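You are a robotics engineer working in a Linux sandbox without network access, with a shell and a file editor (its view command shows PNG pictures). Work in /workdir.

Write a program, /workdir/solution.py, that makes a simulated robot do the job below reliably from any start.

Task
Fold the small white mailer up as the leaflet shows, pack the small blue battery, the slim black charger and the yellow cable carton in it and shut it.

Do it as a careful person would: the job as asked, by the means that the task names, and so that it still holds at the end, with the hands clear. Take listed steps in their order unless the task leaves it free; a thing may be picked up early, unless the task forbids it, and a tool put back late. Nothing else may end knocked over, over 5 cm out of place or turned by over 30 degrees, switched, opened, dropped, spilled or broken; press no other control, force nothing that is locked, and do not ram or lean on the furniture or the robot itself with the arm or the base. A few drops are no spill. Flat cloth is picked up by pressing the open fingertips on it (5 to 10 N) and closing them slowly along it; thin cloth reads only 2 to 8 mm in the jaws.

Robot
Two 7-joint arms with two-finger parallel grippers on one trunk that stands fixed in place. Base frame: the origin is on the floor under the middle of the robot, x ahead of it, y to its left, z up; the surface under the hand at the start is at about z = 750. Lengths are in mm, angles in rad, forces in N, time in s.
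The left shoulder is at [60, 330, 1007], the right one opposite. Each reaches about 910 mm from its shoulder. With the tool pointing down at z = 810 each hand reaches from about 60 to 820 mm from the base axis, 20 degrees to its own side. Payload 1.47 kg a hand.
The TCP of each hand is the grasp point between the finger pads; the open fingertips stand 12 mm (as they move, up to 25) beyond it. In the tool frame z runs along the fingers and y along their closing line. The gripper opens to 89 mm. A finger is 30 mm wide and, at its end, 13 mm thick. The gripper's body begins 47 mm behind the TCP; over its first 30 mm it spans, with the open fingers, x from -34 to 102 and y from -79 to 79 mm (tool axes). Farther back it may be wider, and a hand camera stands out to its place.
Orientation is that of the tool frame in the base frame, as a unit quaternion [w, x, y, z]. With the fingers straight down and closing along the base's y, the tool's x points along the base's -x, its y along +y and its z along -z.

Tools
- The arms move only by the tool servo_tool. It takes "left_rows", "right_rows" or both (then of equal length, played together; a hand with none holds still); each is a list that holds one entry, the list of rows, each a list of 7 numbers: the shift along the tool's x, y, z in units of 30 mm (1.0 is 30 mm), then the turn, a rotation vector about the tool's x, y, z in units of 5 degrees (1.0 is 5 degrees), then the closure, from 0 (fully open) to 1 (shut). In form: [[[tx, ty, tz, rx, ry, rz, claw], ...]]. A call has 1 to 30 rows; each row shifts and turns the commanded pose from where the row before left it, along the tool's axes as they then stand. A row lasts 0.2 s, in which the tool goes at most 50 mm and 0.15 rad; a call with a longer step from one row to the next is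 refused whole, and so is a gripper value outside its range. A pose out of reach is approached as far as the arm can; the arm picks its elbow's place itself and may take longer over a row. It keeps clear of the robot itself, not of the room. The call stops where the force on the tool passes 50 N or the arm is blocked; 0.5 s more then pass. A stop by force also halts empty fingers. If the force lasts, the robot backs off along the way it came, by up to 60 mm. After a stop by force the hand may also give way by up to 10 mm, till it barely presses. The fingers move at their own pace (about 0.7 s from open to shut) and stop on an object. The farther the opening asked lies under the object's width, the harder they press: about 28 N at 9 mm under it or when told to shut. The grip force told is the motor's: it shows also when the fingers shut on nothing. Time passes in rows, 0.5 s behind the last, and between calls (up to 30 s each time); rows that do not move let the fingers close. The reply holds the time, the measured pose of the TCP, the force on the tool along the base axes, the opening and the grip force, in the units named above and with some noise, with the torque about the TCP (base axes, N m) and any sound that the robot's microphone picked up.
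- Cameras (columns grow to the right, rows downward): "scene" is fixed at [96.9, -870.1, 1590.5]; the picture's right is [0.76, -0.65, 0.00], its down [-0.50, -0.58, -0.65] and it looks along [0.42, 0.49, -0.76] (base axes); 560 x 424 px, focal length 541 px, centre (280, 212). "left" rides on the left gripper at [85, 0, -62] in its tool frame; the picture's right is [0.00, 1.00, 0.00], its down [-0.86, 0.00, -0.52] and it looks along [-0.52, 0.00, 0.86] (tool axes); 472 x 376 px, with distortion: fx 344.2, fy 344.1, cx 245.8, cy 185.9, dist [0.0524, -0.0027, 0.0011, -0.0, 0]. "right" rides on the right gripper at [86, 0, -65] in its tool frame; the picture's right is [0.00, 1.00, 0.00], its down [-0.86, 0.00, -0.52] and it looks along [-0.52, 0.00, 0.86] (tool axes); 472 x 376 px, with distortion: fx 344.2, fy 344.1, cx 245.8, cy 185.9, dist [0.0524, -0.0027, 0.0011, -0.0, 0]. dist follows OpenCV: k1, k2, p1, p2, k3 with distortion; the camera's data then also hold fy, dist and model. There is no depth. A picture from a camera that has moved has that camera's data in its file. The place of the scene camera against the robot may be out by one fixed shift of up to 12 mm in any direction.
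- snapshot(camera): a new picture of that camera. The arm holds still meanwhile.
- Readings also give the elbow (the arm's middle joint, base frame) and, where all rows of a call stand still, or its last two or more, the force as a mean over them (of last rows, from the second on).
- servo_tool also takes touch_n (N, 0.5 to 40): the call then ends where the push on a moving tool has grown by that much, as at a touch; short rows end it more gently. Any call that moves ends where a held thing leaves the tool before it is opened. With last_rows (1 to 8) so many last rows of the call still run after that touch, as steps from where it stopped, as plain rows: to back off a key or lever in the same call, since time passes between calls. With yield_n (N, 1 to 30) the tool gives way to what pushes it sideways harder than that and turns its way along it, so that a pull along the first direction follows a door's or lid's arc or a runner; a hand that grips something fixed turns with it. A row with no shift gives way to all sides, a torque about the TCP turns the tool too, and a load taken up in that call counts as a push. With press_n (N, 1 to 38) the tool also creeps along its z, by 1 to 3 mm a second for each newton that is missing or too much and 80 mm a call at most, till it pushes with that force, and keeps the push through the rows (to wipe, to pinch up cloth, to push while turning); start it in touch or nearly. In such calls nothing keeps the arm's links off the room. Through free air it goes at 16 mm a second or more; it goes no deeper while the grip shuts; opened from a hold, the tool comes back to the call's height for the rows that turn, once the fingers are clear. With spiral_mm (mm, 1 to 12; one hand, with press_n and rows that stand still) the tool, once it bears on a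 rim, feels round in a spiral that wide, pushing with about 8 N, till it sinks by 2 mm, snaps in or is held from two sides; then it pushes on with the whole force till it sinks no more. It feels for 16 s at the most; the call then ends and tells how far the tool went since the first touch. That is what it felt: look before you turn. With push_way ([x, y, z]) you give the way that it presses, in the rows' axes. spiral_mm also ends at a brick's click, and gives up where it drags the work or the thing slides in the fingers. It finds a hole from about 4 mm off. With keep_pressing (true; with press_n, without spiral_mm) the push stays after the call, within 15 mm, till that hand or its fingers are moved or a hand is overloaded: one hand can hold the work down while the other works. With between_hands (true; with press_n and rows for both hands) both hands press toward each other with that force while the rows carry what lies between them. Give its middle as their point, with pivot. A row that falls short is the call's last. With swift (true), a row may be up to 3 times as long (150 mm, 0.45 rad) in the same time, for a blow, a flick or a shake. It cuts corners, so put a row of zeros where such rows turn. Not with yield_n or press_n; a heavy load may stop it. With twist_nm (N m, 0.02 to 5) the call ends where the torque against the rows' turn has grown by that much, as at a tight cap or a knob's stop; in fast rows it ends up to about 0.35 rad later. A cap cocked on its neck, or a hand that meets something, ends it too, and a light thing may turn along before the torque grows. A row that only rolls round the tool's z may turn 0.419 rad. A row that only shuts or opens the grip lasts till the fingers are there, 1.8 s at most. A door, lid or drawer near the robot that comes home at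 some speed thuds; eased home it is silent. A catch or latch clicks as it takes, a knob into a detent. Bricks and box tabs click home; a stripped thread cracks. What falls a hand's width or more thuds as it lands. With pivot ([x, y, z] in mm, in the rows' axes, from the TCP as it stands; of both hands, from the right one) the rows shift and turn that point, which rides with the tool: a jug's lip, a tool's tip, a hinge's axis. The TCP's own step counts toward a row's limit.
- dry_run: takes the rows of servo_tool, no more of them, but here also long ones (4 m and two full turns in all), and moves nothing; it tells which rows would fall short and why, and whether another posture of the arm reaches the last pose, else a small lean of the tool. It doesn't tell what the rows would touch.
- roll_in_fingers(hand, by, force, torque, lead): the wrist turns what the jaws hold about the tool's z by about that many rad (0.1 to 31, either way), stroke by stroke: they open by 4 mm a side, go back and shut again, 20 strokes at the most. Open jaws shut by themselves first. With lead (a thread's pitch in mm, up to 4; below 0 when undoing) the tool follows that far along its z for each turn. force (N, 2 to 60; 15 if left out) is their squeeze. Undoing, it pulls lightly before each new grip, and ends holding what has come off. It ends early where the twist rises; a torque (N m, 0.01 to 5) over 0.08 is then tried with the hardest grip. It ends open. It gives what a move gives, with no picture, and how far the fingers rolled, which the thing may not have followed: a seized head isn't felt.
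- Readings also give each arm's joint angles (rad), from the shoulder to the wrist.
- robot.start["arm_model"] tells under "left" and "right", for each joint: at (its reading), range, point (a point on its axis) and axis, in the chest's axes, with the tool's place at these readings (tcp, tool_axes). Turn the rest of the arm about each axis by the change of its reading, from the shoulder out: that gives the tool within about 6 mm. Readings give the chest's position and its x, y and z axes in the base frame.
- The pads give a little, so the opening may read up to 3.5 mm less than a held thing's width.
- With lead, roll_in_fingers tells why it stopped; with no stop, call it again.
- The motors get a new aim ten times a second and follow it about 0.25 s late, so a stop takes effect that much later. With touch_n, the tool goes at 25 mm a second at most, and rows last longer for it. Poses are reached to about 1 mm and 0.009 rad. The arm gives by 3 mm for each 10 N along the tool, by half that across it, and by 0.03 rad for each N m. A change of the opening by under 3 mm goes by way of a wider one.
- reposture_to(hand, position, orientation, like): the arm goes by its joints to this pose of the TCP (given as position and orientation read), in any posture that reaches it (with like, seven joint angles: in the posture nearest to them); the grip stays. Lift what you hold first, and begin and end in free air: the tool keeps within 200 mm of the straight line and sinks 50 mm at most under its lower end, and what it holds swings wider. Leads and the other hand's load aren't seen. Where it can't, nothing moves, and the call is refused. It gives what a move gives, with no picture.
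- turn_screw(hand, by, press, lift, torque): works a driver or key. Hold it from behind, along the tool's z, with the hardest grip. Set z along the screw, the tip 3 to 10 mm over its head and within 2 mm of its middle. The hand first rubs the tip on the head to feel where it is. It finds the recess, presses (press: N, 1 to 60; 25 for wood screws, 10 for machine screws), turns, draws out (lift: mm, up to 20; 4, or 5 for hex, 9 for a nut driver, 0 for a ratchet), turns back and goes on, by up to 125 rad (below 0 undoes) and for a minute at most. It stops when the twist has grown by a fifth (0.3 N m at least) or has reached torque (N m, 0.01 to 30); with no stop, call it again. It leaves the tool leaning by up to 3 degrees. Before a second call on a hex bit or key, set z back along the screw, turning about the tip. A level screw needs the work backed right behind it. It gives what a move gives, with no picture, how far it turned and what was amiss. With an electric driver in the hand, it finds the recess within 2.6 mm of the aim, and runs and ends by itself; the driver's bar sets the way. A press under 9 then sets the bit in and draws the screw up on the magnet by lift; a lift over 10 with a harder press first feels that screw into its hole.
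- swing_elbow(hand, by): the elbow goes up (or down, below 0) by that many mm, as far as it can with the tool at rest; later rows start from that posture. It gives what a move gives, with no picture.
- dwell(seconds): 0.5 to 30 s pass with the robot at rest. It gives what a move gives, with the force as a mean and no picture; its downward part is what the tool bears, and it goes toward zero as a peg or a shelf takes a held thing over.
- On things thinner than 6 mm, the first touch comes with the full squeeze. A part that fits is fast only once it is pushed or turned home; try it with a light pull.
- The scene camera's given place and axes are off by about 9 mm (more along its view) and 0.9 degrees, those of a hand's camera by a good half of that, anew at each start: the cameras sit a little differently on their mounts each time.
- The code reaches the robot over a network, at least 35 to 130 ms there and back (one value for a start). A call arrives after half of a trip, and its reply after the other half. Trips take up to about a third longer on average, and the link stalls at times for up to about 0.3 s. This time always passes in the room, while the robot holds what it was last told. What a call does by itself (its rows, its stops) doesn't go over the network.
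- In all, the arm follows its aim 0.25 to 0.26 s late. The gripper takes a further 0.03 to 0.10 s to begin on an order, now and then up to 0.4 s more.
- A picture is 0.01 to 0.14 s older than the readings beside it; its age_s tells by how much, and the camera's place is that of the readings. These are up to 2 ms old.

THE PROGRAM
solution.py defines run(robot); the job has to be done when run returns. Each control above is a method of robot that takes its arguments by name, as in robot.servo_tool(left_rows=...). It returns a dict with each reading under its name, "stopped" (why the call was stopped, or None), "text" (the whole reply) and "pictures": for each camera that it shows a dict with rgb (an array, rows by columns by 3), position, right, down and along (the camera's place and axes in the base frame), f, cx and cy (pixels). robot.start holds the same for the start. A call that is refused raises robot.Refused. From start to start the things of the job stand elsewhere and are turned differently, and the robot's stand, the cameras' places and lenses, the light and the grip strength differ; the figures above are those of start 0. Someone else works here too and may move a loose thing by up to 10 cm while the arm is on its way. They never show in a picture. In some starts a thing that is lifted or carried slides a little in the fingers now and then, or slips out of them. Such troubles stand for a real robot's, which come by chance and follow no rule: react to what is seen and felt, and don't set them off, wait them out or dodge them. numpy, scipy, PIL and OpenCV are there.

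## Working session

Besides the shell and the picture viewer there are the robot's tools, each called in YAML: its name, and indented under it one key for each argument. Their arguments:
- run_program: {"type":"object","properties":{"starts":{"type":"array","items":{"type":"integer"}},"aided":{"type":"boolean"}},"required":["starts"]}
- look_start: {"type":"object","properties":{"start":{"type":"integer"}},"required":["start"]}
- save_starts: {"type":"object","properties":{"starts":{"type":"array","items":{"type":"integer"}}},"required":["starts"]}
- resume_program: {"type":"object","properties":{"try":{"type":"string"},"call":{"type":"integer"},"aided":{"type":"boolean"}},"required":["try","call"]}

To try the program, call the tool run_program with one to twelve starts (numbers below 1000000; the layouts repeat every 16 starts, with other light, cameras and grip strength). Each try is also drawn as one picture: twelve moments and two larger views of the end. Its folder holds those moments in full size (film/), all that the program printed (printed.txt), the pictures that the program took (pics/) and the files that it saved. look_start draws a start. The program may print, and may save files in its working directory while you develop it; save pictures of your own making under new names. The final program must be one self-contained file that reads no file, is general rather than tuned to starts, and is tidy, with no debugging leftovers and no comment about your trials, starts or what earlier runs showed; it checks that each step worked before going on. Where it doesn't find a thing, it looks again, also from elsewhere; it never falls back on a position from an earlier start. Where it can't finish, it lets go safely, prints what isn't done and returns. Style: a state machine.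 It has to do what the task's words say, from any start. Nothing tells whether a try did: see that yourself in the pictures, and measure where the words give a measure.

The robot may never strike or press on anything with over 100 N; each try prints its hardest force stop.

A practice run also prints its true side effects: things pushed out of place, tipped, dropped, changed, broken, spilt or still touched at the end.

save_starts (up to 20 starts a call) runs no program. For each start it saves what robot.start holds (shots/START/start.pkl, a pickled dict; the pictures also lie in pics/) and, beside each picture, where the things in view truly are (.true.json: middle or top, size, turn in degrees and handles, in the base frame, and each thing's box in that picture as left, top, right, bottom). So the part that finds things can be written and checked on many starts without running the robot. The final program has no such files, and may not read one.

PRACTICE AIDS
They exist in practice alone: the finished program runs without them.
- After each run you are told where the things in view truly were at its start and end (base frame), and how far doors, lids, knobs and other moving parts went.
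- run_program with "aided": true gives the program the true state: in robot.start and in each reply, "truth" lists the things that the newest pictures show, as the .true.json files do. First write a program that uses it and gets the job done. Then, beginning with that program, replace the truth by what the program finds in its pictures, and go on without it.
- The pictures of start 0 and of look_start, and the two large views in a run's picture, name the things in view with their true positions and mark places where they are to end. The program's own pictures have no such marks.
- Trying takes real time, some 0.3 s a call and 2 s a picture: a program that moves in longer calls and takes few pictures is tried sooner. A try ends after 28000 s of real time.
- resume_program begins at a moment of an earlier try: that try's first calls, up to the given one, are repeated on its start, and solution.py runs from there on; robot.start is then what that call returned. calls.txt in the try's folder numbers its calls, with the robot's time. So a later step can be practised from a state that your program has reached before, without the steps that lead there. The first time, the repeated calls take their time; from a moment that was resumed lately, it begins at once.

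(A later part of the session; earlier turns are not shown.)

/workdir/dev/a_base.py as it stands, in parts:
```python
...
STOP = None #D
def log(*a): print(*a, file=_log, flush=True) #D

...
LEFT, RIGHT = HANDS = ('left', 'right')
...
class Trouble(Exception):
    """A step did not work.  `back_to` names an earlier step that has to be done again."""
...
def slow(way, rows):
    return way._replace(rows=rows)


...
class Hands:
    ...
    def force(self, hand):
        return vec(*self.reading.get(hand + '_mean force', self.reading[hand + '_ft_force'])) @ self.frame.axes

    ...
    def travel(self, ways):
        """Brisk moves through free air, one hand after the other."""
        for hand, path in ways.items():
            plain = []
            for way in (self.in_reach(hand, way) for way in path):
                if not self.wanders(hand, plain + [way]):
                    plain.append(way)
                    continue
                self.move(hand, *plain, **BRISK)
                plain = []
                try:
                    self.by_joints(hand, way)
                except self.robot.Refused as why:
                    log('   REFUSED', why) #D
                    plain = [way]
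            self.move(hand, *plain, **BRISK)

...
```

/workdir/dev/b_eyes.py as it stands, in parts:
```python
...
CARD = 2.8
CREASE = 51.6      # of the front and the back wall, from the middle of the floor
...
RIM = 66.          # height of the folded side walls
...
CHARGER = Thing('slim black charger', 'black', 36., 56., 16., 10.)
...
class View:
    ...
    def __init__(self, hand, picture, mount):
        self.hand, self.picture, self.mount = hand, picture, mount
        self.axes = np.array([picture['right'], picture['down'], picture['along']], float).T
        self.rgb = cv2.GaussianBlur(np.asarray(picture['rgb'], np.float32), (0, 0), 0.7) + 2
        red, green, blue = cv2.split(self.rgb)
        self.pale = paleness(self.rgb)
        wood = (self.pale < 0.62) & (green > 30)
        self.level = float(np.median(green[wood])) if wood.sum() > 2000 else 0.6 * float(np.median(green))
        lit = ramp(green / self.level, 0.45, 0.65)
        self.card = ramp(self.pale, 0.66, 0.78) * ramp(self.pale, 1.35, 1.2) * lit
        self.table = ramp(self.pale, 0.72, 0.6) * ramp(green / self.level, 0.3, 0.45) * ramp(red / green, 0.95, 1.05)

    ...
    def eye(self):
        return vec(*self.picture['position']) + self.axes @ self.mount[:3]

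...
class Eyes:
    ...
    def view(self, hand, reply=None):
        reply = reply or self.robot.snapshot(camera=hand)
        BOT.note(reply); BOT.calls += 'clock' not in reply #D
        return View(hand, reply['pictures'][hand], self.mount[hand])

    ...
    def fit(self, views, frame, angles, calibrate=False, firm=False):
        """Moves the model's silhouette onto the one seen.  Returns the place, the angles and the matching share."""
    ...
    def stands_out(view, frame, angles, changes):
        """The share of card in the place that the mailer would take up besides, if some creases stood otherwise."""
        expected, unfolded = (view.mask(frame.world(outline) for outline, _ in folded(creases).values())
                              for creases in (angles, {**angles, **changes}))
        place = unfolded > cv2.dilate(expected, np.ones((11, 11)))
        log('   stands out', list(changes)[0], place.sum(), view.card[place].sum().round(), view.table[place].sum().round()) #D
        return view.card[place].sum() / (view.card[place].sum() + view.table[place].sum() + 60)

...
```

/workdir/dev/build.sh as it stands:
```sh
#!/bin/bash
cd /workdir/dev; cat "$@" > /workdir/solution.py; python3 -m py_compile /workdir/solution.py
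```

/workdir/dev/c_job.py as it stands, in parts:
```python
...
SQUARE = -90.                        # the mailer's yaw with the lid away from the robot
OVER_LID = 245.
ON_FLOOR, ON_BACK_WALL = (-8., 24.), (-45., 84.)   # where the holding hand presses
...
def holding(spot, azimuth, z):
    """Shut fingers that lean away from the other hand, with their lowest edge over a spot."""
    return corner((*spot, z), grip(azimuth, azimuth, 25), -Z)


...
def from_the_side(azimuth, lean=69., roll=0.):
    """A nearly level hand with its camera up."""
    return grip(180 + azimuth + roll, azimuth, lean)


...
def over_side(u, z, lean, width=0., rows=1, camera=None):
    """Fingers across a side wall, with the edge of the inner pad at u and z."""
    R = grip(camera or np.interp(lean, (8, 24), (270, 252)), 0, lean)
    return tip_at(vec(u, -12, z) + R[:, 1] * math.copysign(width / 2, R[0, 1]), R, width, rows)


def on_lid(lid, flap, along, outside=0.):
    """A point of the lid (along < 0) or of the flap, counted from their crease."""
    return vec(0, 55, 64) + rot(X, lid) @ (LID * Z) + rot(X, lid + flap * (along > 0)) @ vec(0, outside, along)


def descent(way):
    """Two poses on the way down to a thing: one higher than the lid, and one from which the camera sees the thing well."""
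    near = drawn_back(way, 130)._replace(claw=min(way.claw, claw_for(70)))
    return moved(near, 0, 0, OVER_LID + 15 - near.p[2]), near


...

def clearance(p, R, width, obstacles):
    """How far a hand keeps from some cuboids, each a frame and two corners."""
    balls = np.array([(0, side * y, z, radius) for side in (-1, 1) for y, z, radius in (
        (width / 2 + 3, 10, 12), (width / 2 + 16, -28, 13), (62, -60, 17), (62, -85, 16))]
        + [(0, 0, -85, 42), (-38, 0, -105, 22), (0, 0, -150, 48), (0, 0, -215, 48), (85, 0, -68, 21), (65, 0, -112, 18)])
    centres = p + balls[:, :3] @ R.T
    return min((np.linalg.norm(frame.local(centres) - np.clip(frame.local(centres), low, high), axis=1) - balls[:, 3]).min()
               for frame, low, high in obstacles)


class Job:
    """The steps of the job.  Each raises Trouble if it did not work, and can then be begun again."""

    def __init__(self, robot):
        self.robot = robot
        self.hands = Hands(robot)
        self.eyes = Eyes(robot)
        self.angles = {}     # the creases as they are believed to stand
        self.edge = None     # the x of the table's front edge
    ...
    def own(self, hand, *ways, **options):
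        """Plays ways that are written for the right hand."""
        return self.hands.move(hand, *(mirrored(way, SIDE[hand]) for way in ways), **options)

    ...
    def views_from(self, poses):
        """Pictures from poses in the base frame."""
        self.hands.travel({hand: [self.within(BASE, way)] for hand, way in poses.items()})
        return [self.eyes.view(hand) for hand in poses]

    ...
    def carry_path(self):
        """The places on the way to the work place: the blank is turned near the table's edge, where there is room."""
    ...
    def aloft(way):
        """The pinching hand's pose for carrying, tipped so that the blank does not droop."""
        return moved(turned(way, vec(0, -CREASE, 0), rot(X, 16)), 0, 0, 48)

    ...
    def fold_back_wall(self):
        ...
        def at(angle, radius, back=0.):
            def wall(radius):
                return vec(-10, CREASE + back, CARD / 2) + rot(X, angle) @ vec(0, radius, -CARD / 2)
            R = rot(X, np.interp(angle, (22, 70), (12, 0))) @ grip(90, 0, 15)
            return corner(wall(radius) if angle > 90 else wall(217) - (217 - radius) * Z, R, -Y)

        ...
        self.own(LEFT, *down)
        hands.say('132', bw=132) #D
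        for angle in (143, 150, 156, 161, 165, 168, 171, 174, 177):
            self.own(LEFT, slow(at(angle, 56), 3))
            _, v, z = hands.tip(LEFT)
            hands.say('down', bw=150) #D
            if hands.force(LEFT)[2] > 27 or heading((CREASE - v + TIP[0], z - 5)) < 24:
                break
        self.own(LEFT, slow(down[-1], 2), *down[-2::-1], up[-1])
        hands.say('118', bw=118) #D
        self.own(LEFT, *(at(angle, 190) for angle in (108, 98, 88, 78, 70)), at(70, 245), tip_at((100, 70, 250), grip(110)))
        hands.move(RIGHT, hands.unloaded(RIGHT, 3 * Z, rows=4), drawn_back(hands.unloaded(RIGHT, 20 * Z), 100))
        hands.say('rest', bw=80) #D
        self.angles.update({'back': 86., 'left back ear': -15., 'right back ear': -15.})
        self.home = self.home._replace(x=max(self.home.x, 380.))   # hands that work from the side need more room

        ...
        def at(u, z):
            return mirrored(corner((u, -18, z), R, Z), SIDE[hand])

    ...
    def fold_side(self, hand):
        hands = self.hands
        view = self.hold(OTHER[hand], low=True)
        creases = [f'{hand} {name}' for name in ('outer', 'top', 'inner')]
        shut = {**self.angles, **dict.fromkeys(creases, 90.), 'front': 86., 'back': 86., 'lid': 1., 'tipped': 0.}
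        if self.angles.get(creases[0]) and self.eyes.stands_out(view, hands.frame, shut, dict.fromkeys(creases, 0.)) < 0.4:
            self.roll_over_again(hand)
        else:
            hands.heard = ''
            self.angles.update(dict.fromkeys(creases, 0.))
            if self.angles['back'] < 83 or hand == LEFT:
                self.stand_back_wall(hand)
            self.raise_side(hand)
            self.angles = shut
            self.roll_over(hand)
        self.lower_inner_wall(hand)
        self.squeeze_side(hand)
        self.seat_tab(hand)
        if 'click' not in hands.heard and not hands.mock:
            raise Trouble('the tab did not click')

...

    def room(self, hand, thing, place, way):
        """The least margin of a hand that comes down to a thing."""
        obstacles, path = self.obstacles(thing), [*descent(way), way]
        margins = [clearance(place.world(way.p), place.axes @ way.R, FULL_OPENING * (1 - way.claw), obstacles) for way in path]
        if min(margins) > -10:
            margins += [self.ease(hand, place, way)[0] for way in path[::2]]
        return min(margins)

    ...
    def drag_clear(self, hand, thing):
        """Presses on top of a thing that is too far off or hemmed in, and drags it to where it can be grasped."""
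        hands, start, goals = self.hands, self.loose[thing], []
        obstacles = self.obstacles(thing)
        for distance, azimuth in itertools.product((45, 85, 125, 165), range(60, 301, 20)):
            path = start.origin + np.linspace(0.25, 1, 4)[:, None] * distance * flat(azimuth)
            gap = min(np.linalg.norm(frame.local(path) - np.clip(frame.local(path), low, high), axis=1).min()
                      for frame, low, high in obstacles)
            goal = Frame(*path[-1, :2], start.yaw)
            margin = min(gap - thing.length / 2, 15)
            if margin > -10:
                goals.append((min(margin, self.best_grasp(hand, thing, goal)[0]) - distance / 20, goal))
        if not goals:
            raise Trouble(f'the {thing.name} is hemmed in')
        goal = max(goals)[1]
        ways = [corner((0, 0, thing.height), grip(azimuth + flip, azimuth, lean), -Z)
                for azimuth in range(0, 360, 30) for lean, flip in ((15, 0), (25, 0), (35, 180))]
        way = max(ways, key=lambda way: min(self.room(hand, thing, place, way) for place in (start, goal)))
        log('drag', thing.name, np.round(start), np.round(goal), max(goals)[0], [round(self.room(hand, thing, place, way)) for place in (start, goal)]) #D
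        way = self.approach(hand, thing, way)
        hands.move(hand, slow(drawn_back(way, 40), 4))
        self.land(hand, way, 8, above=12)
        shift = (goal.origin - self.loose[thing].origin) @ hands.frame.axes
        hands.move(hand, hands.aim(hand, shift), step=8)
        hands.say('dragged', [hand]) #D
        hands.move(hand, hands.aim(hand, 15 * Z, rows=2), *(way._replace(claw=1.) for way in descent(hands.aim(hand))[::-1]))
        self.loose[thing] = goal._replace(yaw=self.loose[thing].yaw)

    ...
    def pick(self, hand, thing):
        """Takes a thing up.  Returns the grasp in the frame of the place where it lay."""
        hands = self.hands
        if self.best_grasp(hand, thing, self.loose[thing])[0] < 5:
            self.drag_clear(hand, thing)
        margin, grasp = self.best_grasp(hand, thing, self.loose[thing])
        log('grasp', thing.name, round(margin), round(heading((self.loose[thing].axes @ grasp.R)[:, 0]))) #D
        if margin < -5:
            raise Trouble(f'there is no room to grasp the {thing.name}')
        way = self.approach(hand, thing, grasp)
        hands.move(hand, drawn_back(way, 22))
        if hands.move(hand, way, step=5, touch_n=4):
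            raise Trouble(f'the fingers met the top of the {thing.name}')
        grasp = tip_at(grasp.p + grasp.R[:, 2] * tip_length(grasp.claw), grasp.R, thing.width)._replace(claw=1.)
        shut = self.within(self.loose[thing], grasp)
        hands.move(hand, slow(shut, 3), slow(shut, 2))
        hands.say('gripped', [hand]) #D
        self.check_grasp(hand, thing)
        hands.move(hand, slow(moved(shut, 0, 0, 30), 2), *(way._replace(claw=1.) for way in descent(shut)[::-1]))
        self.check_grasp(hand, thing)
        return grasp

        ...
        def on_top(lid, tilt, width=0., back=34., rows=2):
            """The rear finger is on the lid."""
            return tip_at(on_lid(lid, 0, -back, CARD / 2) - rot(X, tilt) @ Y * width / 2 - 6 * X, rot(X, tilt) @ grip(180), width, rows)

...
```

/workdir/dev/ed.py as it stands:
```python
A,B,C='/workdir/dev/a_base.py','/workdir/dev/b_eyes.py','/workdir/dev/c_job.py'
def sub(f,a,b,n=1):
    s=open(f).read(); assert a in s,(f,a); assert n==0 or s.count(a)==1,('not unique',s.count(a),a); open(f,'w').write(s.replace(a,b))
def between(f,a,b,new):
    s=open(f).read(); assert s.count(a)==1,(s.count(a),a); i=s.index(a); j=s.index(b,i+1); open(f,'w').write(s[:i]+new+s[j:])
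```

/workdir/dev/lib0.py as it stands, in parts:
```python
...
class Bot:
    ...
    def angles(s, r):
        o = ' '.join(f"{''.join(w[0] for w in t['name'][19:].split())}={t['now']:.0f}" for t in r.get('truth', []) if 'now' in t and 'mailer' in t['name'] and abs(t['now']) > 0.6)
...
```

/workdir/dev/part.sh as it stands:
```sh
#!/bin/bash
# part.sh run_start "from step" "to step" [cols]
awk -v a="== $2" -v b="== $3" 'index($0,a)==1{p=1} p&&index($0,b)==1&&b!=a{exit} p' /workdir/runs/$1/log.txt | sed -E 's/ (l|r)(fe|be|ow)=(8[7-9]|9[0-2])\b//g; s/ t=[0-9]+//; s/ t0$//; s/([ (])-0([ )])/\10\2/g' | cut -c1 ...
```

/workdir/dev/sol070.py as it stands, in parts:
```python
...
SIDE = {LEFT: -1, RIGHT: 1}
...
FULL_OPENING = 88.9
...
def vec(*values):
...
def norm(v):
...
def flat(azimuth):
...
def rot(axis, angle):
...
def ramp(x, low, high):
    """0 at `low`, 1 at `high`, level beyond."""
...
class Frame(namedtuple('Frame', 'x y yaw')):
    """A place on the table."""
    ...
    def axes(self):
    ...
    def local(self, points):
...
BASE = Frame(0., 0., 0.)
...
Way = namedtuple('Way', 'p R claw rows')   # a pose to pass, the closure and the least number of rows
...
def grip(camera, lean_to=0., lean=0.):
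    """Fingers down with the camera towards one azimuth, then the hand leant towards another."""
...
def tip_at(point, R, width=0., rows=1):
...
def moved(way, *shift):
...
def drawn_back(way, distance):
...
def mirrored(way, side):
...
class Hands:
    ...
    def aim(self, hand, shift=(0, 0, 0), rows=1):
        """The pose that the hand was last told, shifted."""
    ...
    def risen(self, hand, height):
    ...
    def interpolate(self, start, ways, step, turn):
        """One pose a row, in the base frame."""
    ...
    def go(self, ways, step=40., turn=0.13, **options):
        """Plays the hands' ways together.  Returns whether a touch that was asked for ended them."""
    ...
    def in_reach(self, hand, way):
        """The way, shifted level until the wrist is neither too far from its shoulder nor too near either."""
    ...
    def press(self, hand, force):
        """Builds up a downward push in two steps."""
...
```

```bash
cd /workdir && for r in runs/076_* runs/070_*; do dev/part.sh $(basename $r) "fold the back wall" "fold the right ears" 200 | grep " down " | tail -1 | grep -o "l([^)]*)F([^)]*)\|bw=[0-9]*" | tr '\n' ' '; echo -n "| "; done; echo; sed -n 1,59p dev/b_eyes.py; sed -n 176,309p dev/b_eyes.py
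```

```text
l(11 17 25)F(-4 -1 24) bw=154 | l(10 16 25)F(-11 2 25) bw=155 | l(11 17 25)F(-9 2 24) bw=154 | l(11 18 24)F(-6 3 26) bw=154 | l(11 18 26)F(-6 3 25) bw=153 | l(12 19 25)F(-4 -1 27) bw=152 | l(10 17 24)F(-3 0 25) bw=155 | l(12 18 26)F(-5 2 24) bw=153 | l(11 18 26)F(-3 1 25) bw=152 | l(14 19 25)F(-7 3 27) bw=153 | l(12 17 26)F(-4 1 25) bw=153 | l(11 18 25)F(-7 3 25) bw=152 | l(13 18 24)F(-8 0 30) bw=154 | l(11 19 24)F(-7 3 26) bw=154 | l(12 17 23)F(-8 0 30) bw=155 | l(11 19 27)F(-6 0 28) bw=151 | l(14 18 26)F(-4 0 28) bw=153 | l(11 18 27)F(-6 3 27) bw=152 | l(12 18 25)F(-4 -1 31) bw=153 | l(13 19 24)F(-6 1 28) bw=154 | l(10 18 25)F(-8 0 28) bw=154 | l(12 17 25)F(-8 0 27) bw=155 | l(12 18 22)F(-7 1 27) bw=157 | l(13 18 24)F(-7 1 29) bw=154 | 

# ---------------------------------------------------------------- the mailer and the things

CARD = 2.8
CREASE = 51.6      # of the front and the back wall, from the middle of the floor
WALL = 62.7
LID = 99.6
RIM = 66.          # height of the folded side walls
SIDE_WALL = 84.8   # their middle

Panel = namedtuple('Panel', 'parent hinge axis outline')


def mailer_panels():
    """The panels as they lie in the flat blank, parents first."""
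    def symmetric(half):
        return half + [(-x, y) for x, y in reversed(half)]

    panels = {
        'floor': Panel(None, (0, 0), X, symmetric([(88.2, -CREASE), (88.2, CREASE)])),
        'front': Panel('floor', (0, -CREASE), -X,
                       symmetric([(84.7, -CREASE), (84.7, -114.4), (10.5, -114.4), (7.4, -107), (0.5, -104)])),
        'back': Panel('floor', (0, CREASE), X, symmetric([(84.7, CREASE), (84.7, 114.4)])),
        'lid': Panel('back', (0, 114.4), X, symmetric([(77.3, 114.4), (77.3, 214)])),
        'flap': Panel('lid', (0, 214), X, symmetric([(72, 214), (72, 250), (69, 260), (62, 266.5), (52, 269)]))}
    ear = [(84.7, 54.3), (130, 54.3), (132.5, 57), (132.5, 95.5), (107.5, 110.3), (84.7, 111.3)]
    wing = [(77.3, 116.5), (88, 118), (100, 124), (112, 134), (122, 146), (130.5, 159), (130.5, 186.5), (77.3, 205)]
    for hand, side in SIDE.items():
        for name, parent, outline in (
                ('outer', 'floor', [(88.2, -52), (151.3, -52), (151.3, 52), (88.2, 52)]),
                ('top', hand + ' outer', [(151.3, -48.5), (158.1, -48.5), (158.1, 48.5), (151.3, 48.5)]),
                ('inner', hand + ' top', [(158.1, -48.2), (217.7, -45.3), (217.7, 45.3), (158.1, 48.2)]),
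                ('front ear', 'front', [(x, -y) for x, y in ear]),
                ('back ear', 'back', ear),
                ('wing', 'lid', wing)):
            panels[f'{hand} {name}'] = Panel(parent, (side * outline[0][0], 0), -side * Y,
                                             [(side * x, y) for x, y in outline])
    return panels


PANELS = mailer_panels()


def folded(angles):
    """Each panel's outline and normal with the creases at these angles."""
    tipped = rot(-X, angles.get('tipped', 0.))   # the lid's weight can tip the floor up about its back crease
    placed, faces = {None: (tipped, CREASE * (Y - tipped @ Y))}, {}
    for name, panel in PANELS.items():
        R, shift = placed[panel.parent]
        turn, hinge = rot(panel.axis, angles.get(name, 0.)), vec(*panel.hinge, CARD / 2)
        R, shift = placed[name] = R @ turn, R @ (hinge - turn @ hinge) + shift
        faces[name] = np.array([vec(*point, CARD / 2) for point in panel.outline]) @ R.T + shift, R[:, 2]
    return faces


Thing = namedtuple('Thing', 'name colour width length height label')   # label: the width of the print on its top
BATTERY = Thing('small blue battery', 'blue', 55., 71., 19., 42.)
CHARGER = Thing('slim black charger', 'black', 36., 56., 16., 10.)
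CARTON = Thing('yellow cable carton', 'yellow', 40., 75., 16., 12.)
class Eyes:
    """Finds the mailer and the things with the hand cameras, which it first calibrates on the flat blank."""

    SHAKY = {'front': 6., 'back': 10., 'lid': 8., 'tipped': 10.}   # creases whose angle is fitted too, and how far it may be off

    def __init__(self, robot):
        self.robot = robot
        self.mount = {hand: np.zeros(6) for hand in HANDS}

    def view(self, hand, reply=None):
        reply = reply or self.robot.snapshot(camera=hand)
        BOT.note(reply); BOT.calls += 'clock' not in reply #D
        return View(hand, reply['pictures'][hand], self.mount[hand])

    @staticmethod
    def rim(view, frame, faces, spacing=6.):
        """Points along the outermost edges of the panels as the camera sees them, and which way these run."""
        eye, points, along = frame.local(view.eye), [], []
        for outline, normal in faces.values():
            runs = np.roll(outline, -1, 0) - outline
            sight = np.cross(runs, outline - eye)
            faces_out = np.sign((sight * (outline - outline.mean(0))).sum(1) * (sight @ normal))
            for start, run in zip(outline + np.outer(faces_out, normal) * CARD / 2, runs):
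                count = max(1, int(norm(run) / spacing + 1e-6))
                points.append(start + (np.arange(count)[:, None] + 0.5) / count * run)
                along.append(np.tile(run / norm(run), (count, 1)))
        return frame.world(np.vstack(points)), np.vstack(along) @ frame.axes.T

    def edges(self, view, frame, faces, reach):
        """Looks across the expected silhouette for the step from card to table.

        Returns which points of the rim found it, their outward normals and the step's pixels, and
        how many points could have found it.
        """
        points, along = self.rim(view, frame, faces)
        pixels = view.project(points)
        tangent = view.project(points + along) - pixels
        tangent /= np.linalg.norm(tangent, axis=1, keepdims=True) + 1e-9
        normal = tangent[:, ::-1] * (1, -1)
        mask = view.mask(frame.world(outline + way * CARD / 2 * up) for outline, up in faces.values() for way in (-1, 1))
        across = vec(-4, -2.5, 2.5, 4)[:, None]
        covered = view.sample(mask, pixels[:, None] + normal[:, None] * across).reshape(-1, 2, 2).mean(2)
        normal *= np.where(covered[:, :1] > covered[:, 1:], 1, -1)
        size = vec(*mask.shape[::-1])
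        chosen = np.flatnonzero((covered.max(1) > 0.9) & (covered.min(1) < 0.1) & (abs(pixels - size / 2) < size / 2 - 6).all(1))
        if not len(chosen):
            return chosen, normal[:0], pixels[:0], 0
        pixels, normal, tangent = pixels[chosen], normal[chosen], tangent[chosen]
        offsets = np.arange(-reach - 5, reach + 5.1, 0.5)
        line = pixels[:, None] + normal[:, None] * offsets[:, None]
        colours = sum(view.sample(view.rgb, line + k * tangent[:, None]) for k in (-2, -1, 0, 1, 2)) / 5 + 0.1
        bands = cv2.blur(colours, (5, 1))
        inside, outside = bands[:, 4:-16], bands[:, 16:-4]
        step = (paleness(inside) - paleness(outside)) * (paleness(inside) > 0.62) * view.is_table(outside) \
            * (inside[..., 1] > 0.35 * view.level)
        contrast = (inside - outside) / np.linalg.norm(inside - outside + 1e-3, axis=2, keepdims=True)
        slope = ((colours[:, 8:-12] - colours[:, 12:-8]) * contrast).sum(2) * (step > np.maximum(0.13, 0.7 * step.max(1, keepdims=True)))
        peak = np.clip(slope.argmax(1), 1, slope.shape[1] - 2)
        before, at, after = (slope[np.arange(len(peak)), peak + k] for k in (-1, 0, 1))
        found = (at > 0) & (at >= before) & (at >= after)
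        offset = offsets[peak + 10] + 0.25 * (after - before) / np.maximum(2 * at - before - after, 1e-6)
        visible = view.is_table(bands[:, [len(offsets) // 2 - 8, len(offsets) // 2 + 8]]).any(1)
        self.expected = chosen[visible] #D
        return chosen[found], normal[found], (pixels + normal * offset[:, None])[found], int((visible | found).sum())

    def fit(self, views, frame, angles, calibrate=False, firm=False):
        """Moves the model's silhouette onto the one seen.  Returns the place, the angles and the matching share."""
        shaky = [name for name in self.SHAKY if angles.get('back' if name == 'lid' else name)]
        hands = sorted({view.hand for view in views}) if calibrate else []
        values = np.r_[frame, 0., [angles.get(name, 0.) for name in shaky], np.ravel([self.mount[h] for h in hands])]
        prior = np.r_[values[:4 + len(shaky)], np.zeros(6 * len(hands))]
        slack = 0.05 if firm else 0.3 if angles.get('left outer') else 1.   # a folded side steadies the walls
        spread = np.r_[8, 8, 4, 0.4, [slack * self.SHAKY[name] for name in shaky], [3, 3, 9, 2.5, 2.5, 2.5] * len(hands)]

        def model(values):
            for hand, mount in zip(hands, values[4 + len(shaky):].reshape(-1, 6)):
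                self.mount[hand][:] = mount
            bent = {**angles, **dict(zip(shaky, values[4:]))}
            return Frame(*values[:3]), folded(bent), bent

        def misses(values, seen):
            place, faces, _ = model(values)
            return np.concatenate([((view.project(self.rim(view, place, faces)[0][chosen]) - pixels) * normal).sum(1)
                                   for view, (chosen, normal, pixels, _) in zip(views, seen)]) + values[3]

        for reach in (20, 12, 7, 4, 3):
            seen = [self.edges(view, *model(values)[:2], reach) for view in views]
            miss = misses(values, seen)
            if len(miss) < 15:
                return frame, angles, 0.
            slope = np.array([(misses(values + 0.1 * change, seen) - miss) / 0.1 for change in np.eye(len(values))]).T
            update = np.zeros(len(values))
            for scale in (reach, reach / 2, reach / 4, reach / 4):
                weight = 0.5 / (1 + ((miss + slope @ update) / scale) ** 2)
                update = np.linalg.solve(slope.T @ (slope * weight[:, None]) + np.diag(spread ** -2.),
                                         (prior - values) / spread ** 2 - slope.T @ (weight * miss))
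            values = values + update
        miss = misses(values, seen)
        self.last = dict(seen=seen, miss=miss, grow=values[3]) #D
        place, _, bent = model(values)
        return place, bent, (abs(miss) < 1.8).sum() / max(40, sum(count for *_, count in seen))

    def find_mailer(self, views, angles, near=None):
        """Like `fit`, after a search around `near` or all over the table."""
        def images(view):
            return view.card - 2 * view.table, view.table - 0.2 * view.card

        outlines = [outline for outline, _ in folded(angles).values()]
        yaws = near.yaw + np.arange(-48, 49, 4) if near else np.arange(0, 360, 6)
        place = search(views, images, outlines, near or (500, 30), 150 if near else 340, yaws, 8., 24)[1]
        place = search(views, images, outlines, place, 30, place.yaw + np.arange(-6, 7, 2), 3., 15)[1]
        return self.fit(views, place, angles)

    @staticmethod
    def stands_out(view, frame, angles, changes):
        """The share of card in the place that the mailer would take up besides, if some creases stood otherwise."""
        expected, unfolded = (view.mask(frame.world(outline) for outline, _ in folded(creases).values())
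                              for creases in (angles, {**angles, **changes}))
        place = unfolded > cv2.dilate(expected, np.ones((11, 11)))
        log('   stands out', list(changes)[0], place.sum(), view.card[place].sum().round(), view.table[place].sum().round()) #D
        return view.card[place].sum() / (view.card[place].sum() + view.table[place].sum() + 60)

    @staticmethod
    def table_edge(views, before):
        """The x of the table's front edge: a step from floor to table that all views place alike."""
        total = 0.
        for view in views:
            table, top, known = (view.plan(image, (330, 0), 100, 2.) for image in
                                 (view.table, np.maximum(view.table, view.card), np.ones_like(view.table)))
            total = total + (table[4:] * (1 - top[:-4]) * (known[:-4] > 0.99)).mean(1)
        x = 134. + 2 * np.arange(len(total))
        total = np.convolve(total, np.ones(3), 'same') * (x < before)
        return x[total.argmax()] if total.max() > 0.4 else None
```

```bash
cd /workdir && PYTHONPATH=dev python3 - <<'E'
from ed import *
sub(C,"""        self.own(LEFT, slow(down[-1], 2), *down[-2::-1], up[-1])
""","""        pressed = hands.force(LEFT)[2]
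        self.own(LEFT, slow(down[-1], 2), *down[-2::-1], up[-1])
""")
sub(C,"""        self.angles.update({'back': 86., 'left back ear'""","""        if pressed < 8 and not hands.mock:
            raise Trouble('the back wall was not under the fingers')
        self.angles.update({'back': 86., 'left back ear'""")
sub(A,"""                except self.robot.Refused as why:
                    log('   REFUSED', why) #D
""","""                except self.robot.Refused:
                    log('   REFUSED') #D
""")
E
cat > dev/final.sh <<'E'
#!/bin/bash
# builds the tidy program into $1 (default solution.py)
cd /workdir/dev; out=${1:-/workdir/solution.py}
cat a_base.py b_eyes.py c_job.py | grep -v '#D$' | sed -E 's/ and not (self\.)?hands\.mock//; s/ or (self\.)?hands\.mock//' | cat -s > /tmp/f.py
python3 - "$out" <<'P'
import re,sys
s=open('/tmp/f.py').read()
s=re.sub(r'\n+\n(?=(def |class |# ------))', '\n\n\n', s)
s=re.sub(r'(\n# -----[^\n]*)\n\n\n', r'\1\n\n', s)
s=re.sub(r'(\n    [^\n]*)\n\n(?=[A-Za-z#])', lambda m: m.group(1)+('\n\n\n' if not m.group(1).rstrip().endswith(('))',"LEFT),")) or 'return' in m.group(1) else '\n\n'), s)
open(sys.argv[1],'w').write(s.rstrip('\n')+'\n')
P
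python3 -m py_compile $out; grep -n "mock\|log(\|#D\|truth\|BOT\|STOP" $out; wc -l $out
E
chmod +x dev/final.sh; dev/final.sh /tmp/final.py; python3 -m pyflakes /tmp/final.py 2>&1 | head; python3 -c "import black" 2>&1 | tail -1;  python3 -c "import pycodestyle" 2>&1 | tail -1; awk 'length>120' /tmp/final.py | wc -l; awk 'length>130' /tmp/final.py | wc -l
```

```text
1674 /tmp/final.py
python3.13: No module named pyflakes
ModuleNotFoundError: No module named 'black'
ModuleNotFoundError: No module named 'pycodestyle'
46
14
```

```bash
cd /workdir && awk 'length>120 {print NR": "$0}' /tmp/final.py; cat > dev/lint.py <<'E'
"""unused names"""
import ast,sys,collections
src=open(sys.argv[1]).read(); t=ast.parse(src)
loads=collections.Counter([n.id for n in ast.walk(t) if isinstance(n,ast.Name) and isinstance(n.ctx,ast.Load)]+[n.attr for n in ast.walk(t) if isinstance(n,ast.Attribute) and isinstance(n.ctx,ast.Load)])
for n in ast.walk(t):
    if isinstance(n,(ast.FunctionDef,ast.ClassDef)) and not loads[n.name] and n.name not in('run','__init__'): print('unused def',n.name)
    if isinstance(n,ast.Attribute) and isinstance(n.ctx,ast.Store) and not loads[n.attr]: print('unused attr',n.attr)
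    if isinstance(n,(ast.Import,ast.ImportFrom)):
        for a in n.names:
            if not loads[a.asname or a.name]: print('unused import',a.name)
    if isinstance(n,ast.FunctionDef):
        l={x.id for x in ast.walk(n) if isinstance(x,ast.Name) and isinstance(x.ctx,ast.Load)}
        for x in ast.walk(n):
            name=x.id if isinstance(x,ast.Name) and isinstance(x.ctx,ast.Store) else x.arg if isinstance(x,ast.arg) else None
            if name and name not in l and name not in('_','self'): print('unused',name,'in',n.name)
for n in t.body:
    if isinstance(n,ast.Assign):
        for x in ast.walk(n):
            if isinstance(x,ast.Name) and isinstance(x.ctx,ast.Store) and not loads[x.id]: print('unused global',x.id)
E
python3 dev/lint.py /tmp/final.py
```

```text
366:                 hand: self.interpolate(self.command[hand], [Way(self.frame.local(p), self.frame.axes.T @ R, claw, 4)], math.inf, math.inf)
611:     SHAKY = {'front': 6., 'back': 10., 'lid': 8., 'tipped': 10.}   # creases whose angle is fitted too, and how far it may be off
646:         mask = view.mask(frame.world(outline + way * CARD / 2 * up) for outline, up in faces.values() for way in (-1, 1))
651:         chosen = np.flatnonzero((covered.max(1) > 0.9) & (covered.min(1) < 0.1) & (abs(pixels - size / 2) < size / 2 - 6).all(1))
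663:         slope = ((colours[:, 8:-12] - colours[:, 12:-8]) * contrast).sum(2) * (step > np.maximum(0.13, 0.7 * step.max(1, keepdims=True)))
678:         spread = np.r_[8, 8, 4, 0.4, [slack * self.SHAKY[name] for name in shaky], [3, 3, 9, 2.5, 2.5, 2.5] * len(hands)]
744:             ground = (1 - colour) * (ramp(view.pale, 0.86, 0.74) if span > 100 else 1)   # a wide search keeps to bare table
788:         return vec(np.interp(angle, (21, 90), (24, 50)), -CREASE, CARD / 2) + rot(X, -angle) @ vec(0, -radius, -CARD / 2)
821:     R, v = from_the_side(np.interp(angle, (30, 90), (-22, -10))), np.interp(angle, (0, 70, 110, 150, 174), (56, 50, 54, 62, 68))
837:     """Two poses on the way down to a thing: one higher than the lid, and one from which the camera sees the thing well."""
856:         + [(0, 0, -85, 42), (-38, 0, -105, 22), (0, 0, -150, 48), (0, 0, -215, 48), (85, 0, -68, 21), (65, 0, -112, 18)])
858:     return min((np.linalg.norm(frame.local(centres) - np.clip(frame.local(centres), low, high), axis=1) - balls[:, 3]).min()
924:             place, angles, share = max((place, angles, share), self.eyes.fit([view], before, self.angles, firm=True), key=lambda fit: fit[2])
952:             views += self.views_from({hand: tip_at((x, -side * y, z), grip(180 + side * (180 - camera), 0, lean), FULL_OPENING)
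964:                 self.home = self.home or Frame(x, np.clip(place.y - 20, np.interp(x, (400, 460), (-45, 25)), 90), SQUARE)
1061:             holds = {azimuth: trial(OTHER[worker], side, holding(ON_FLOOR, azimuth, 0), holding(ON_BACK_WALL, azimuth, 0))
1068:                 carrying = min(self.ease(worker, place, mirrored(self.aloft(way), side))[0] for place in self.carry_path())
1110:         hands.move(worker, moved(way, 0, -4, 45), moved(way, 0, 0, 18), moved(way, 0, 0, 5), slow(moved(way, 0, 0, -0.6), 2))
1166:         """Lifts the floor by the front wall while the back wall is held down, so that the lid will stand off the table."""
1177:         hands.go({holder: [hands.aim(holder, 20 * Z, rows=3), hands.in_reach(holder, drawn_back(hands.aim(holder, 60 * Z), 100))],
1237:         self.own(LEFT, *(at(angle, 190) for angle in (108, 98, 88, 78, 70)), at(70, 245), tip_at((100, 70, 250), grip(110)))
1248:         self.own(hand, at(start, clear=27), *(at(angle) for angle in (*range(start, 160, 12), 160, 165, 170, 174, 174, 174)))
1276:             return at(*(vec(88.2, CARD / 2, 0) + np.interp(angle, (30, 80), (112, 106)) * flat(angle) + CARD / 2 * flat(angle - 90))[:2])
1286:         self.own(hand, over_side(97, 99, 30, camera=175), over_side(99, 99, 12, camera=200), over_side(97, 99, 12, camera=255))
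1305:         self.own(hand, *(over_side(91 - width, z, lean, width, 2) for width, z, lean in ((45, 33, 4), (43, 21, 0), (41, 9, 0))))
1309:             self.own(hand, *(over_side(91 + outwards - width, z, 0, width, 3) for width, z in ((49, 32), (46, 20), (44, 9))))
1349:             (160, 125, 1), (112, 125, 1), (112, 95, 1), (112, 75, 1), (112, 55, 2), (112, 68, 2), (112, 90, 1), (170, 90, 1))))
1357:         if self.angles.get(creases[0]) and self.eyes.stands_out(view, hands.frame, shut, dict.fromkeys(creases, 0.)) < 0.4:
1389:         return [(frame, (-90, -60, 0), (90, 60, RIM)), (frame, (-132, 45, 0), (132, 90, 160)), (frame, (-78, 45, 0), (78, 95, 222)),
1390:                 (BASE, (self.edge + 455, -far, 0), (far, far, 130)), (BASE, (self.edge + 200, -far, 0), (far, self.fence[thing], 270))] \
1397:         margins = [clearance(place.world(way.p), place.axes @ way.R, FULL_OPENING * (1 - way.claw), obstacles) for way in path]
1409:         self.travel({hand: [mirrored(self.hands.risen(hand, 150), SIDE[hand]), tip_at((220, 10, OVER_LID), grip(250))] for hand in hands})
1417:             views = self.views_from({hand: tip_at((frame.x + x, frame.y - side * y, 300), grip(180 - 15 * side, 0, lean), FULL_OPENING)
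1420:                 score, place = max(self.eyes.find_thing([view], thing, (self.edge + 200, view.eye[1]), 280) for view in views)
1429:         """Goes near a way that is given in a thing's frame, and finds the thing anew.  Returns the way in the mailer's frame."""
1466:         hands.move(hand, hands.aim(hand, 15 * Z, rows=2), *(way._replace(claw=1.) for way in descent(hands.aim(hand))[::-1]))
1498:         hands.travel({hand: [hands.risen(hand, OVER_LID), *(way._replace(claw=1.) for way in descent(shut)), drawn_back(shut, 25)]})
1521:         low = thing.height - 10 + CARD if push else CHARGER.height + CARD + 4.5   # between the others the fingers stay above them
1531:         hands.move(hand, *ways, drawn_back(slow(ways[-1], 2), 90), moved(drawn_back(ways[-1], 90), 0, -10, OVER_LID - 100))
1542:                 u = np.clip(sum(place.x - math.copysign(other.width / 2, place.x) for other, place in self.packed.items()) / 2, -10, 10)
1581:         self.travel({LEFT: [tip_at((190, 20, 200), grip(90, 0, 45)), at(0, 0, 50, 150), at(*start, 50, 150), at(*start, 50, 100)]})
1588:         self.own(LEFT, *(at(0, flap) for flap in np.linspace(85, 48, 6)), at(0, 48, 12), at(0, 48, 24), at(0, 48, 24), at(0, 48, 24, 110))
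1592:         """Open fingers astride the crease fold the flap under and steer it in behind the front wall; then they press."""
1602:             return tip_at(on_lid(lid, 0, -back, CARD / 2) - rot(X, tilt) @ Y * width / 2 - 6 * X, rot(X, tilt) @ grip(180), width, rows)
1616:         self.own(LEFT, on_top(77, 5, 48), on_top(77, -10, 50), on_top(77, -20, 50), *(on_top(77, -20, width, rows=1) for width in (35, 18, 0, 0)))
1626:         self.travel({LEFT: [viewing((0, 0, RIM), grip(175, 0, 75), 300)], RIGHT: [tip_at((220, 0, 180), grip(175, 0, 30))]})
unused blue in __init__
```

```bash
cd /workdir && cp /tmp/final.py /tmp/final_before.py && PYTHONPATH=dev python3 - <<'E'
from ed import *
def brk(f, a, b, indent):
    """break the line between a and b"""
    sub(f, a+' '+b, a+'\n'+' '*indent+b)
sub(A,"""                hand: self.interpolate(self.command[hand], [Way(self.frame.local(p), self.frame.axes.T @ R, claw, 4)], math.inf, math.inf)""",
"""                hand: self.interpolate(self.command[hand], [Way(self.frame.local(p), self.frame.axes.T @ R, claw, 4)],
                                       math.inf, math.inf)""")
sub(B,"""    SHAKY = {'front': 6., 'back': 10., 'lid': 8., 'tipped': 10.}   # creases whose angle is fitted too, and how far it may be off""",
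"""    # The creases whose angles are fitted too, and how far these may be off.
    SHAKY = {'front': 6., 'back': 10., 'lid': 8., 'tipped': 10.}""")
brk(B,"way * CARD / 2 * up)","for outline, up in faces",25)
brk(B,"(covered.min(1) < 0.1)","& (abs(pixels",32)
sub(B,".sum(2) * (step > np.maximum",".sum(2) \\\n            * (step > np.maximum")
brk(B,"for name in shaky],","[3, 3, 9",23)
sub(B,"""            ground = (1 - colour) * (ramp(view.pale, 0.86, 0.74) if span > 100 else 1)   # a wide search keeps to bare table
""","""            bare = ramp(view.pale, 0.86, 0.74) if span > 100 else 1   # a wide search keeps to the bare table
            ground = (1 - colour) * bare
""")
sub(B,"""        red, green, blue = cv2.split(self.rgb)
        self.pale""","""        red, green, _ = cv2.split(self.rgb)
        self.pale""")
sub(C,"""        return vec(np.interp(angle, (21, 90), (24, 50)), -CREASE, CARD / 2) + rot(X, -angle)""","""        hinge = vec(np.interp(angle, (21, 90), (24, 50)), -CREASE, CARD / 2)
        return hinge + rot(X, -angle)""")
sub(C,"""    R, v = from_the_side(np.interp(angle, (30, 90), (-22, -10))), np.interp(angle, (0, 70, 110""","""    R = from_the_side(np.interp(angle, (30, 90), (-22, -10)))
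    v = np.interp(angle, (0, 70, 110""")
sub(C,"one higher than the lid, and one from which the camera sees the thing well.","one higher than the lid, and one from which the camera sees it well.")
between(C,"def clearance(","class Job:",'''def distances(points, cuboid):
    """How far some points lie from a cuboid, which is given by a frame and two corners."""
    frame, low, high = cuboid
    return np.linalg.norm(frame.local(points) - np.clip(frame.local(points), low, high), axis=1)


def clearance(p, R, width, obstacles):
    """How far a hand, taken as a cluster of balls, keeps from some cuboids."""
    finger = (width / 2 + 3, 10, 12), (width / 2 + 16, -28, 13), (62, -60, 17), (62, -85, 16)
    balls = np.array([(0, side * y, z, radius) for side in (-1, 1) for y, z, radius in finger]
                     + [(0, 0, -85, 42), (-38, 0, -105, 22), (0, 0, -150, 48), (0, 0, -215, 48)]
                     + [(85, 0, -68, 21), (65, 0, -112, 18)])
    return min((distances(p + balls[:, :3] @ R.T, cuboid) - balls[:, 3]).min() for cuboid in obstacles)


''')
sub(C,"""            gap = min(np.linalg.norm(frame.local(path) - np.clip(frame.local(path), low, high), axis=1).min()
                      for frame, low, high in obstacles)
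            goal = Frame(*path[-1, :2], start.yaw)
            margin = min(gap - thing.length / 2, 15)
""","""            goal = Frame(*path[-1, :2], start.yaw)
            margin = min(min(distances(path, cuboid).min() for cuboid in obstacles) - thing.length / 2, 15)
""")
sub(C,"""            place, angles, share = max((place, angles, share), self.eyes.fit([view], before, self.angles, firm=True), key=lambda fit: fit[2])
""","""            firm = self.eyes.fit([view], before, self.angles, firm=True)
            place, angles, share = firm if firm[2] > share else (place, angles, share)
""")
sub(C,"""            views += self.views_from({hand: tip_at((x, -side * y, z), grip(180 + side * (180 - camera), 0, lean), FULL_OPENING)
                                      for hand, side in SIDE.items()})""","""            views += self.views_from({
                hand: tip_at((x, -side * y, z), grip(180 + side * (180 - camera), 0, lean), FULL_OPENING)
                for hand, side in SIDE.items()})""")
sub(C,"""                self.home = self.home or Frame(x, np.clip(place.y - 20, np.interp(x, (400, 460), (-45, 25)), 90), SQUARE)""",
"""                y = np.clip(place.y - 20, np.interp(x, (400, 460), (-45, 25)), 90)
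                self.home = self.home or Frame(x, y, SQUARE)""")
brk(C,"holding(ON_FLOOR, azimuth, 0),","holding(ON_BACK_WALL, azimuth, 0))",36)
brk(C,"mirrored(self.aloft(way), side))[0]","for place in self.carry_path())",31)
brk(C,"moved(way, 0, 0, 18), moved(way, 0, 0, 5),","slow(moved(way, 0, 0, -0.6), 2))",19)
sub(C,"Lifts the floor by the front wall while the back wall is held down, so that the lid will stand off the table.","Lifts the floor while the back wall is held down, so that the lid will stand off the table.")
brk(C,"hands.go({holder: [hands.aim(holder, 20 * Z, rows=3),","hands.in_reach(holder",27)
brk(C,"(108, 98, 88, 78, 70)), at(70, 245),","tip_at((100, 70, 250)",17)
brk(C,"self.own(hand, at(start, clear=27),","*(at(angle) for angle in (*range(start",17)
sub(C,"""            return at(*(vec(88.2, CARD / 2, 0) + np.interp(angle, (30, 80), (112, 106)) * flat(angle) + CARD / 2 * flat(angle - 90))[:2])""",
"""            radius = np.interp(angle, (30, 80), (112, 106))
            return at(*(vec(88.2, CARD / 2, 0) + radius * flat(angle) + CARD / 2 * flat(angle - 90))[:2])""")
brk(C,"over_side(99, 99, 12, camera=200),","over_side(97, 99, 12, camera=255))",17)
brk(C,"over_side(91 - width, z, lean, width, 2)","for width, z, lean in",25)
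brk(C,"over_side(91 + outwards - width, z, 0, width, 3)","for width, z in",29)
brk(C,"(112, 95, 1), (112, 75, 1),","(112, 55, 2)",12)
sub(C,"""        if self.angles.get(creases[0]) and self.eyes.stands_out(view, hands.frame, shut, dict.fromkeys(creases, 0.)) < 0.4:""",
"""        unfolded = dict.fromkeys(creases, 0.)
        if self.angles.get(creases[0]) and self.eyes.stands_out(view, hands.frame, shut, unfolded) < 0.4:""")
sub(C,"self.angles.update(dict.fromkeys(creases, 0.))","self.angles.update(unfolded)")
between(C,"        return [(frame, (-90, -60, 0), (90, 60, RIM))","    def room(",'''        mailer = [(frame, (-90, -60, 0), (90, 60, RIM)), (frame, (-132, 45, 0), (132, 90, 160)),
                  (frame, (-78, 45, 0), (78, 95, 222))]
        others = [(place, (-other.width / 2, -other.length / 2, 0), (other.width / 2, other.length / 2, other.height))
                  for other, place in self.loose.items() if other is not thing]
        beyond = [(BASE, (self.edge + 455, -far, 0), (far, far, 130)),
                  (BASE, (self.edge + 200, -far, 0), (far, self.fence[thing], 270))]
        return mailer + others + beyond

''')
brk(C,"FULL_OPENING * (1 - way.claw), obstacles)","for way in path]",19)
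brk(C,"[mirrored(self.hands.risen(hand, 150), SIDE[hand]),","tip_at((220, 10, OVER_LID)",28)
sub(C,"""            views = self.views_from({hand: tip_at((frame.x + x, frame.y - side * y, 300), grip(180 - 15 * side, 0, lean), FULL_OPENING)
                                     for hand, side in SIDE.items()})""","""            views = self.views_from({
                hand: tip_at((frame.x + x, frame.y - side * y, 300), grip(180 - 15 * side, 0, lean), FULL_OPENING)
                for hand, side in SIDE.items()})""")
brk(C,"(self.edge + 200, view.eye[1]), 280)","for view in views)",35)
sub(C,"Goes near a way that is given in a thing's frame, and finds the thing anew.  Returns the way in the mailer's frame.","Goes near a way in a thing's frame and finds the thing anew.  Returns the way in the mailer's frame.")
sub(C,'''def descent(way):''','''def clenched(ways):
    return [way._replace(claw=1.) for way in ways]


def descent(way):''')
sub(C,"*(way._replace(claw=1.) for way in descent(hands.aim(hand))[::-1]))","*clenched(descent(hands.aim(hand))[::-1]))")
sub(C,"*(way._replace(claw=1.) for way in descent(shut)[::-1]))","*clenched(descent(shut)[::-1]))")
sub(C,"*(way._replace(claw=1.) for way in descent(shut)), ","*clenched(descent(shut)), ")
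sub(C,"""        low = thing.height - 10 + CARD if push else CHARGER.height + CARD + 4.5   # between the others the fingers stay above them
""","""        # For the thing that goes between the others, the fingers stay above these.
        low = thing.height - 10 + CARD if push else CHARGER.height + CARD + 4.5
""")
brk(C,"drawn_back(slow(ways[-1], 2), 90),","moved(drawn_back(ways[-1], 90)",19)
sub(C,"""                u = np.clip(sum(place.x - math.copysign(other.width / 2, place.x) for other, place in self.packed.items()) / 2, -10, 10)""",
"""                faces = [place.x - math.copysign(other.width / 2, place.x) for other, place in self.packed.items()]
                u = np.clip(sum(faces) / 2, -10, 10)""")
brk(C,"grip(90, 0, 45)), at(0, 0, 50, 150),","at(*start, 50, 150)",28)
brk(C,"np.linspace(85, 48, 6)),","at(0, 48, 12)",17)
sub(C,"Open fingers astride the crease fold the flap under and steer it in behind the front wall; then they press.","Fingers astride the crease fold the flap under and steer it in behind the front wall; then they press.")
sub(C,"""            return tip_at(on_lid(lid, 0, -back, CARD / 2) - rot(X, tilt) @ Y * width / 2 - 6 * X, rot(X, tilt) @ grip(180), width, rows)""",
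"""            R = rot(X, tilt)
            return tip_at(on_lid(lid, 0, -back, CARD / 2) - R @ Y * width / 2 - 6 * X, R @ grip(180), width, rows)""")
brk(C,"on_top(77, -10, 50), on_top(77, -20, 50),","*(on_top(77, -20, width",17)
brk(C,"grip(175, 0, 75), 300)],","RIGHT: [tip_at((220, 0, 180)",21)
E
dev/final.sh /tmp/final.py; awk 'length>120 {print NR": "$0}' /tmp/final.py; python3 dev/lint.py /tmp/final.py; cat dev/mockall.sh
```

```text
1720 /tmp/final.py
#!/bin/bash
# usage: [STOP=..] mockall.sh starts...
cd /workdir; printf '%s\n' "$@" | xargs -P2 -I{} sh -c 'OMP_NUM_THREADS=1 OPENBLAS_NUM_THREADS=1 python3 dev/mock.py {} > /tmp/m{}.txt 2>&1'
for n in "$@"; do echo "--- $n"; grep -v "^The mailer" /tmp/m$n.txt | grep -vE "^[0-9]+ fold_front_wall (over|down) t[0-9]+ hh-?[0-9]+$|132 t[0-9]+ l:tf/body4$" | cut -c1-140; done
```

```bash
cd /workdir; dev/build.sh a_base.py b_eyes.py c_job.py && timeout 560 dev/mockall.sh 7 12 | tail -20
```

```text
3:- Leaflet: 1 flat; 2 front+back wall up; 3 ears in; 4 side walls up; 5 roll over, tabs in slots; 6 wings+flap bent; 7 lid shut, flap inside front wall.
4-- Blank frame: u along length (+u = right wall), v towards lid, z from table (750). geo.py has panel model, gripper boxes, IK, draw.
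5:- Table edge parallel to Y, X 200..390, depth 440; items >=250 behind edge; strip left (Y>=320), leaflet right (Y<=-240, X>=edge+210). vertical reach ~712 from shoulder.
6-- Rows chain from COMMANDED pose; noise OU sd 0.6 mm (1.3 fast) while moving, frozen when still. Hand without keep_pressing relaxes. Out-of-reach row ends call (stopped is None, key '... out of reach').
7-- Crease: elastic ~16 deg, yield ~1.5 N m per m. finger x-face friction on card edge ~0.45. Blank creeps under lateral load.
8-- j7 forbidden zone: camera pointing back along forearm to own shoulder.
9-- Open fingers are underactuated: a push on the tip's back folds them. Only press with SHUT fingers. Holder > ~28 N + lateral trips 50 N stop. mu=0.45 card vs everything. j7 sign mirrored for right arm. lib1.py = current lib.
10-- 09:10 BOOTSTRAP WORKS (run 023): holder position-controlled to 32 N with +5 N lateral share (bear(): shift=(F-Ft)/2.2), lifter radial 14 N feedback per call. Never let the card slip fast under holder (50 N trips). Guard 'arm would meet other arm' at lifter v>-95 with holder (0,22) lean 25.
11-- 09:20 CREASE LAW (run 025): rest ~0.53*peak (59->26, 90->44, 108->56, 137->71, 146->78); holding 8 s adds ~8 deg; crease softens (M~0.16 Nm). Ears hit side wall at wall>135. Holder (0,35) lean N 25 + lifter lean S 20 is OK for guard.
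--
14 lever  t33 AA114
69 pinch  t132 j4=2.90
76 fold_ears  t142 LEAF14
77 swing_in round 0.0 t147 LEAF12
78 swing_in ear t150 LEAF2
79 fold_ears  t151 LEAF7
82 fold_ears  t160 LEAF4
83 swing_in round 0.0 t164 LEAF12
84 swing_in rest t166 LEAF2
123 raise_side turned t239 l:tf/knuckle5
124 roll_over opened t243 lj7=-175
147 raise_side aloft t288 LEAF10
152 raise_side turned t298 r:tf/knuckle5
238 hold  t472 l:llw/knuckle-8
--- 12
calls 280 t 557 swings 36 max j1,j3 {'left': [43.0, 88.0, 159.0], 'right': [81.0, 79.0, 158.0]}
21 fold_front_wall  t44 hh5
117 raise_side turned t232 l:tf/knuckle5
118 roll_over opened t236 lj7=-175
146 raise_side turned t291 r:tf/knuckle5
```

```bash
cd /workdir && dev/final.sh && cp solution.py dev/final_v1.py
```

```text
1720 /workdir/solution.py
```

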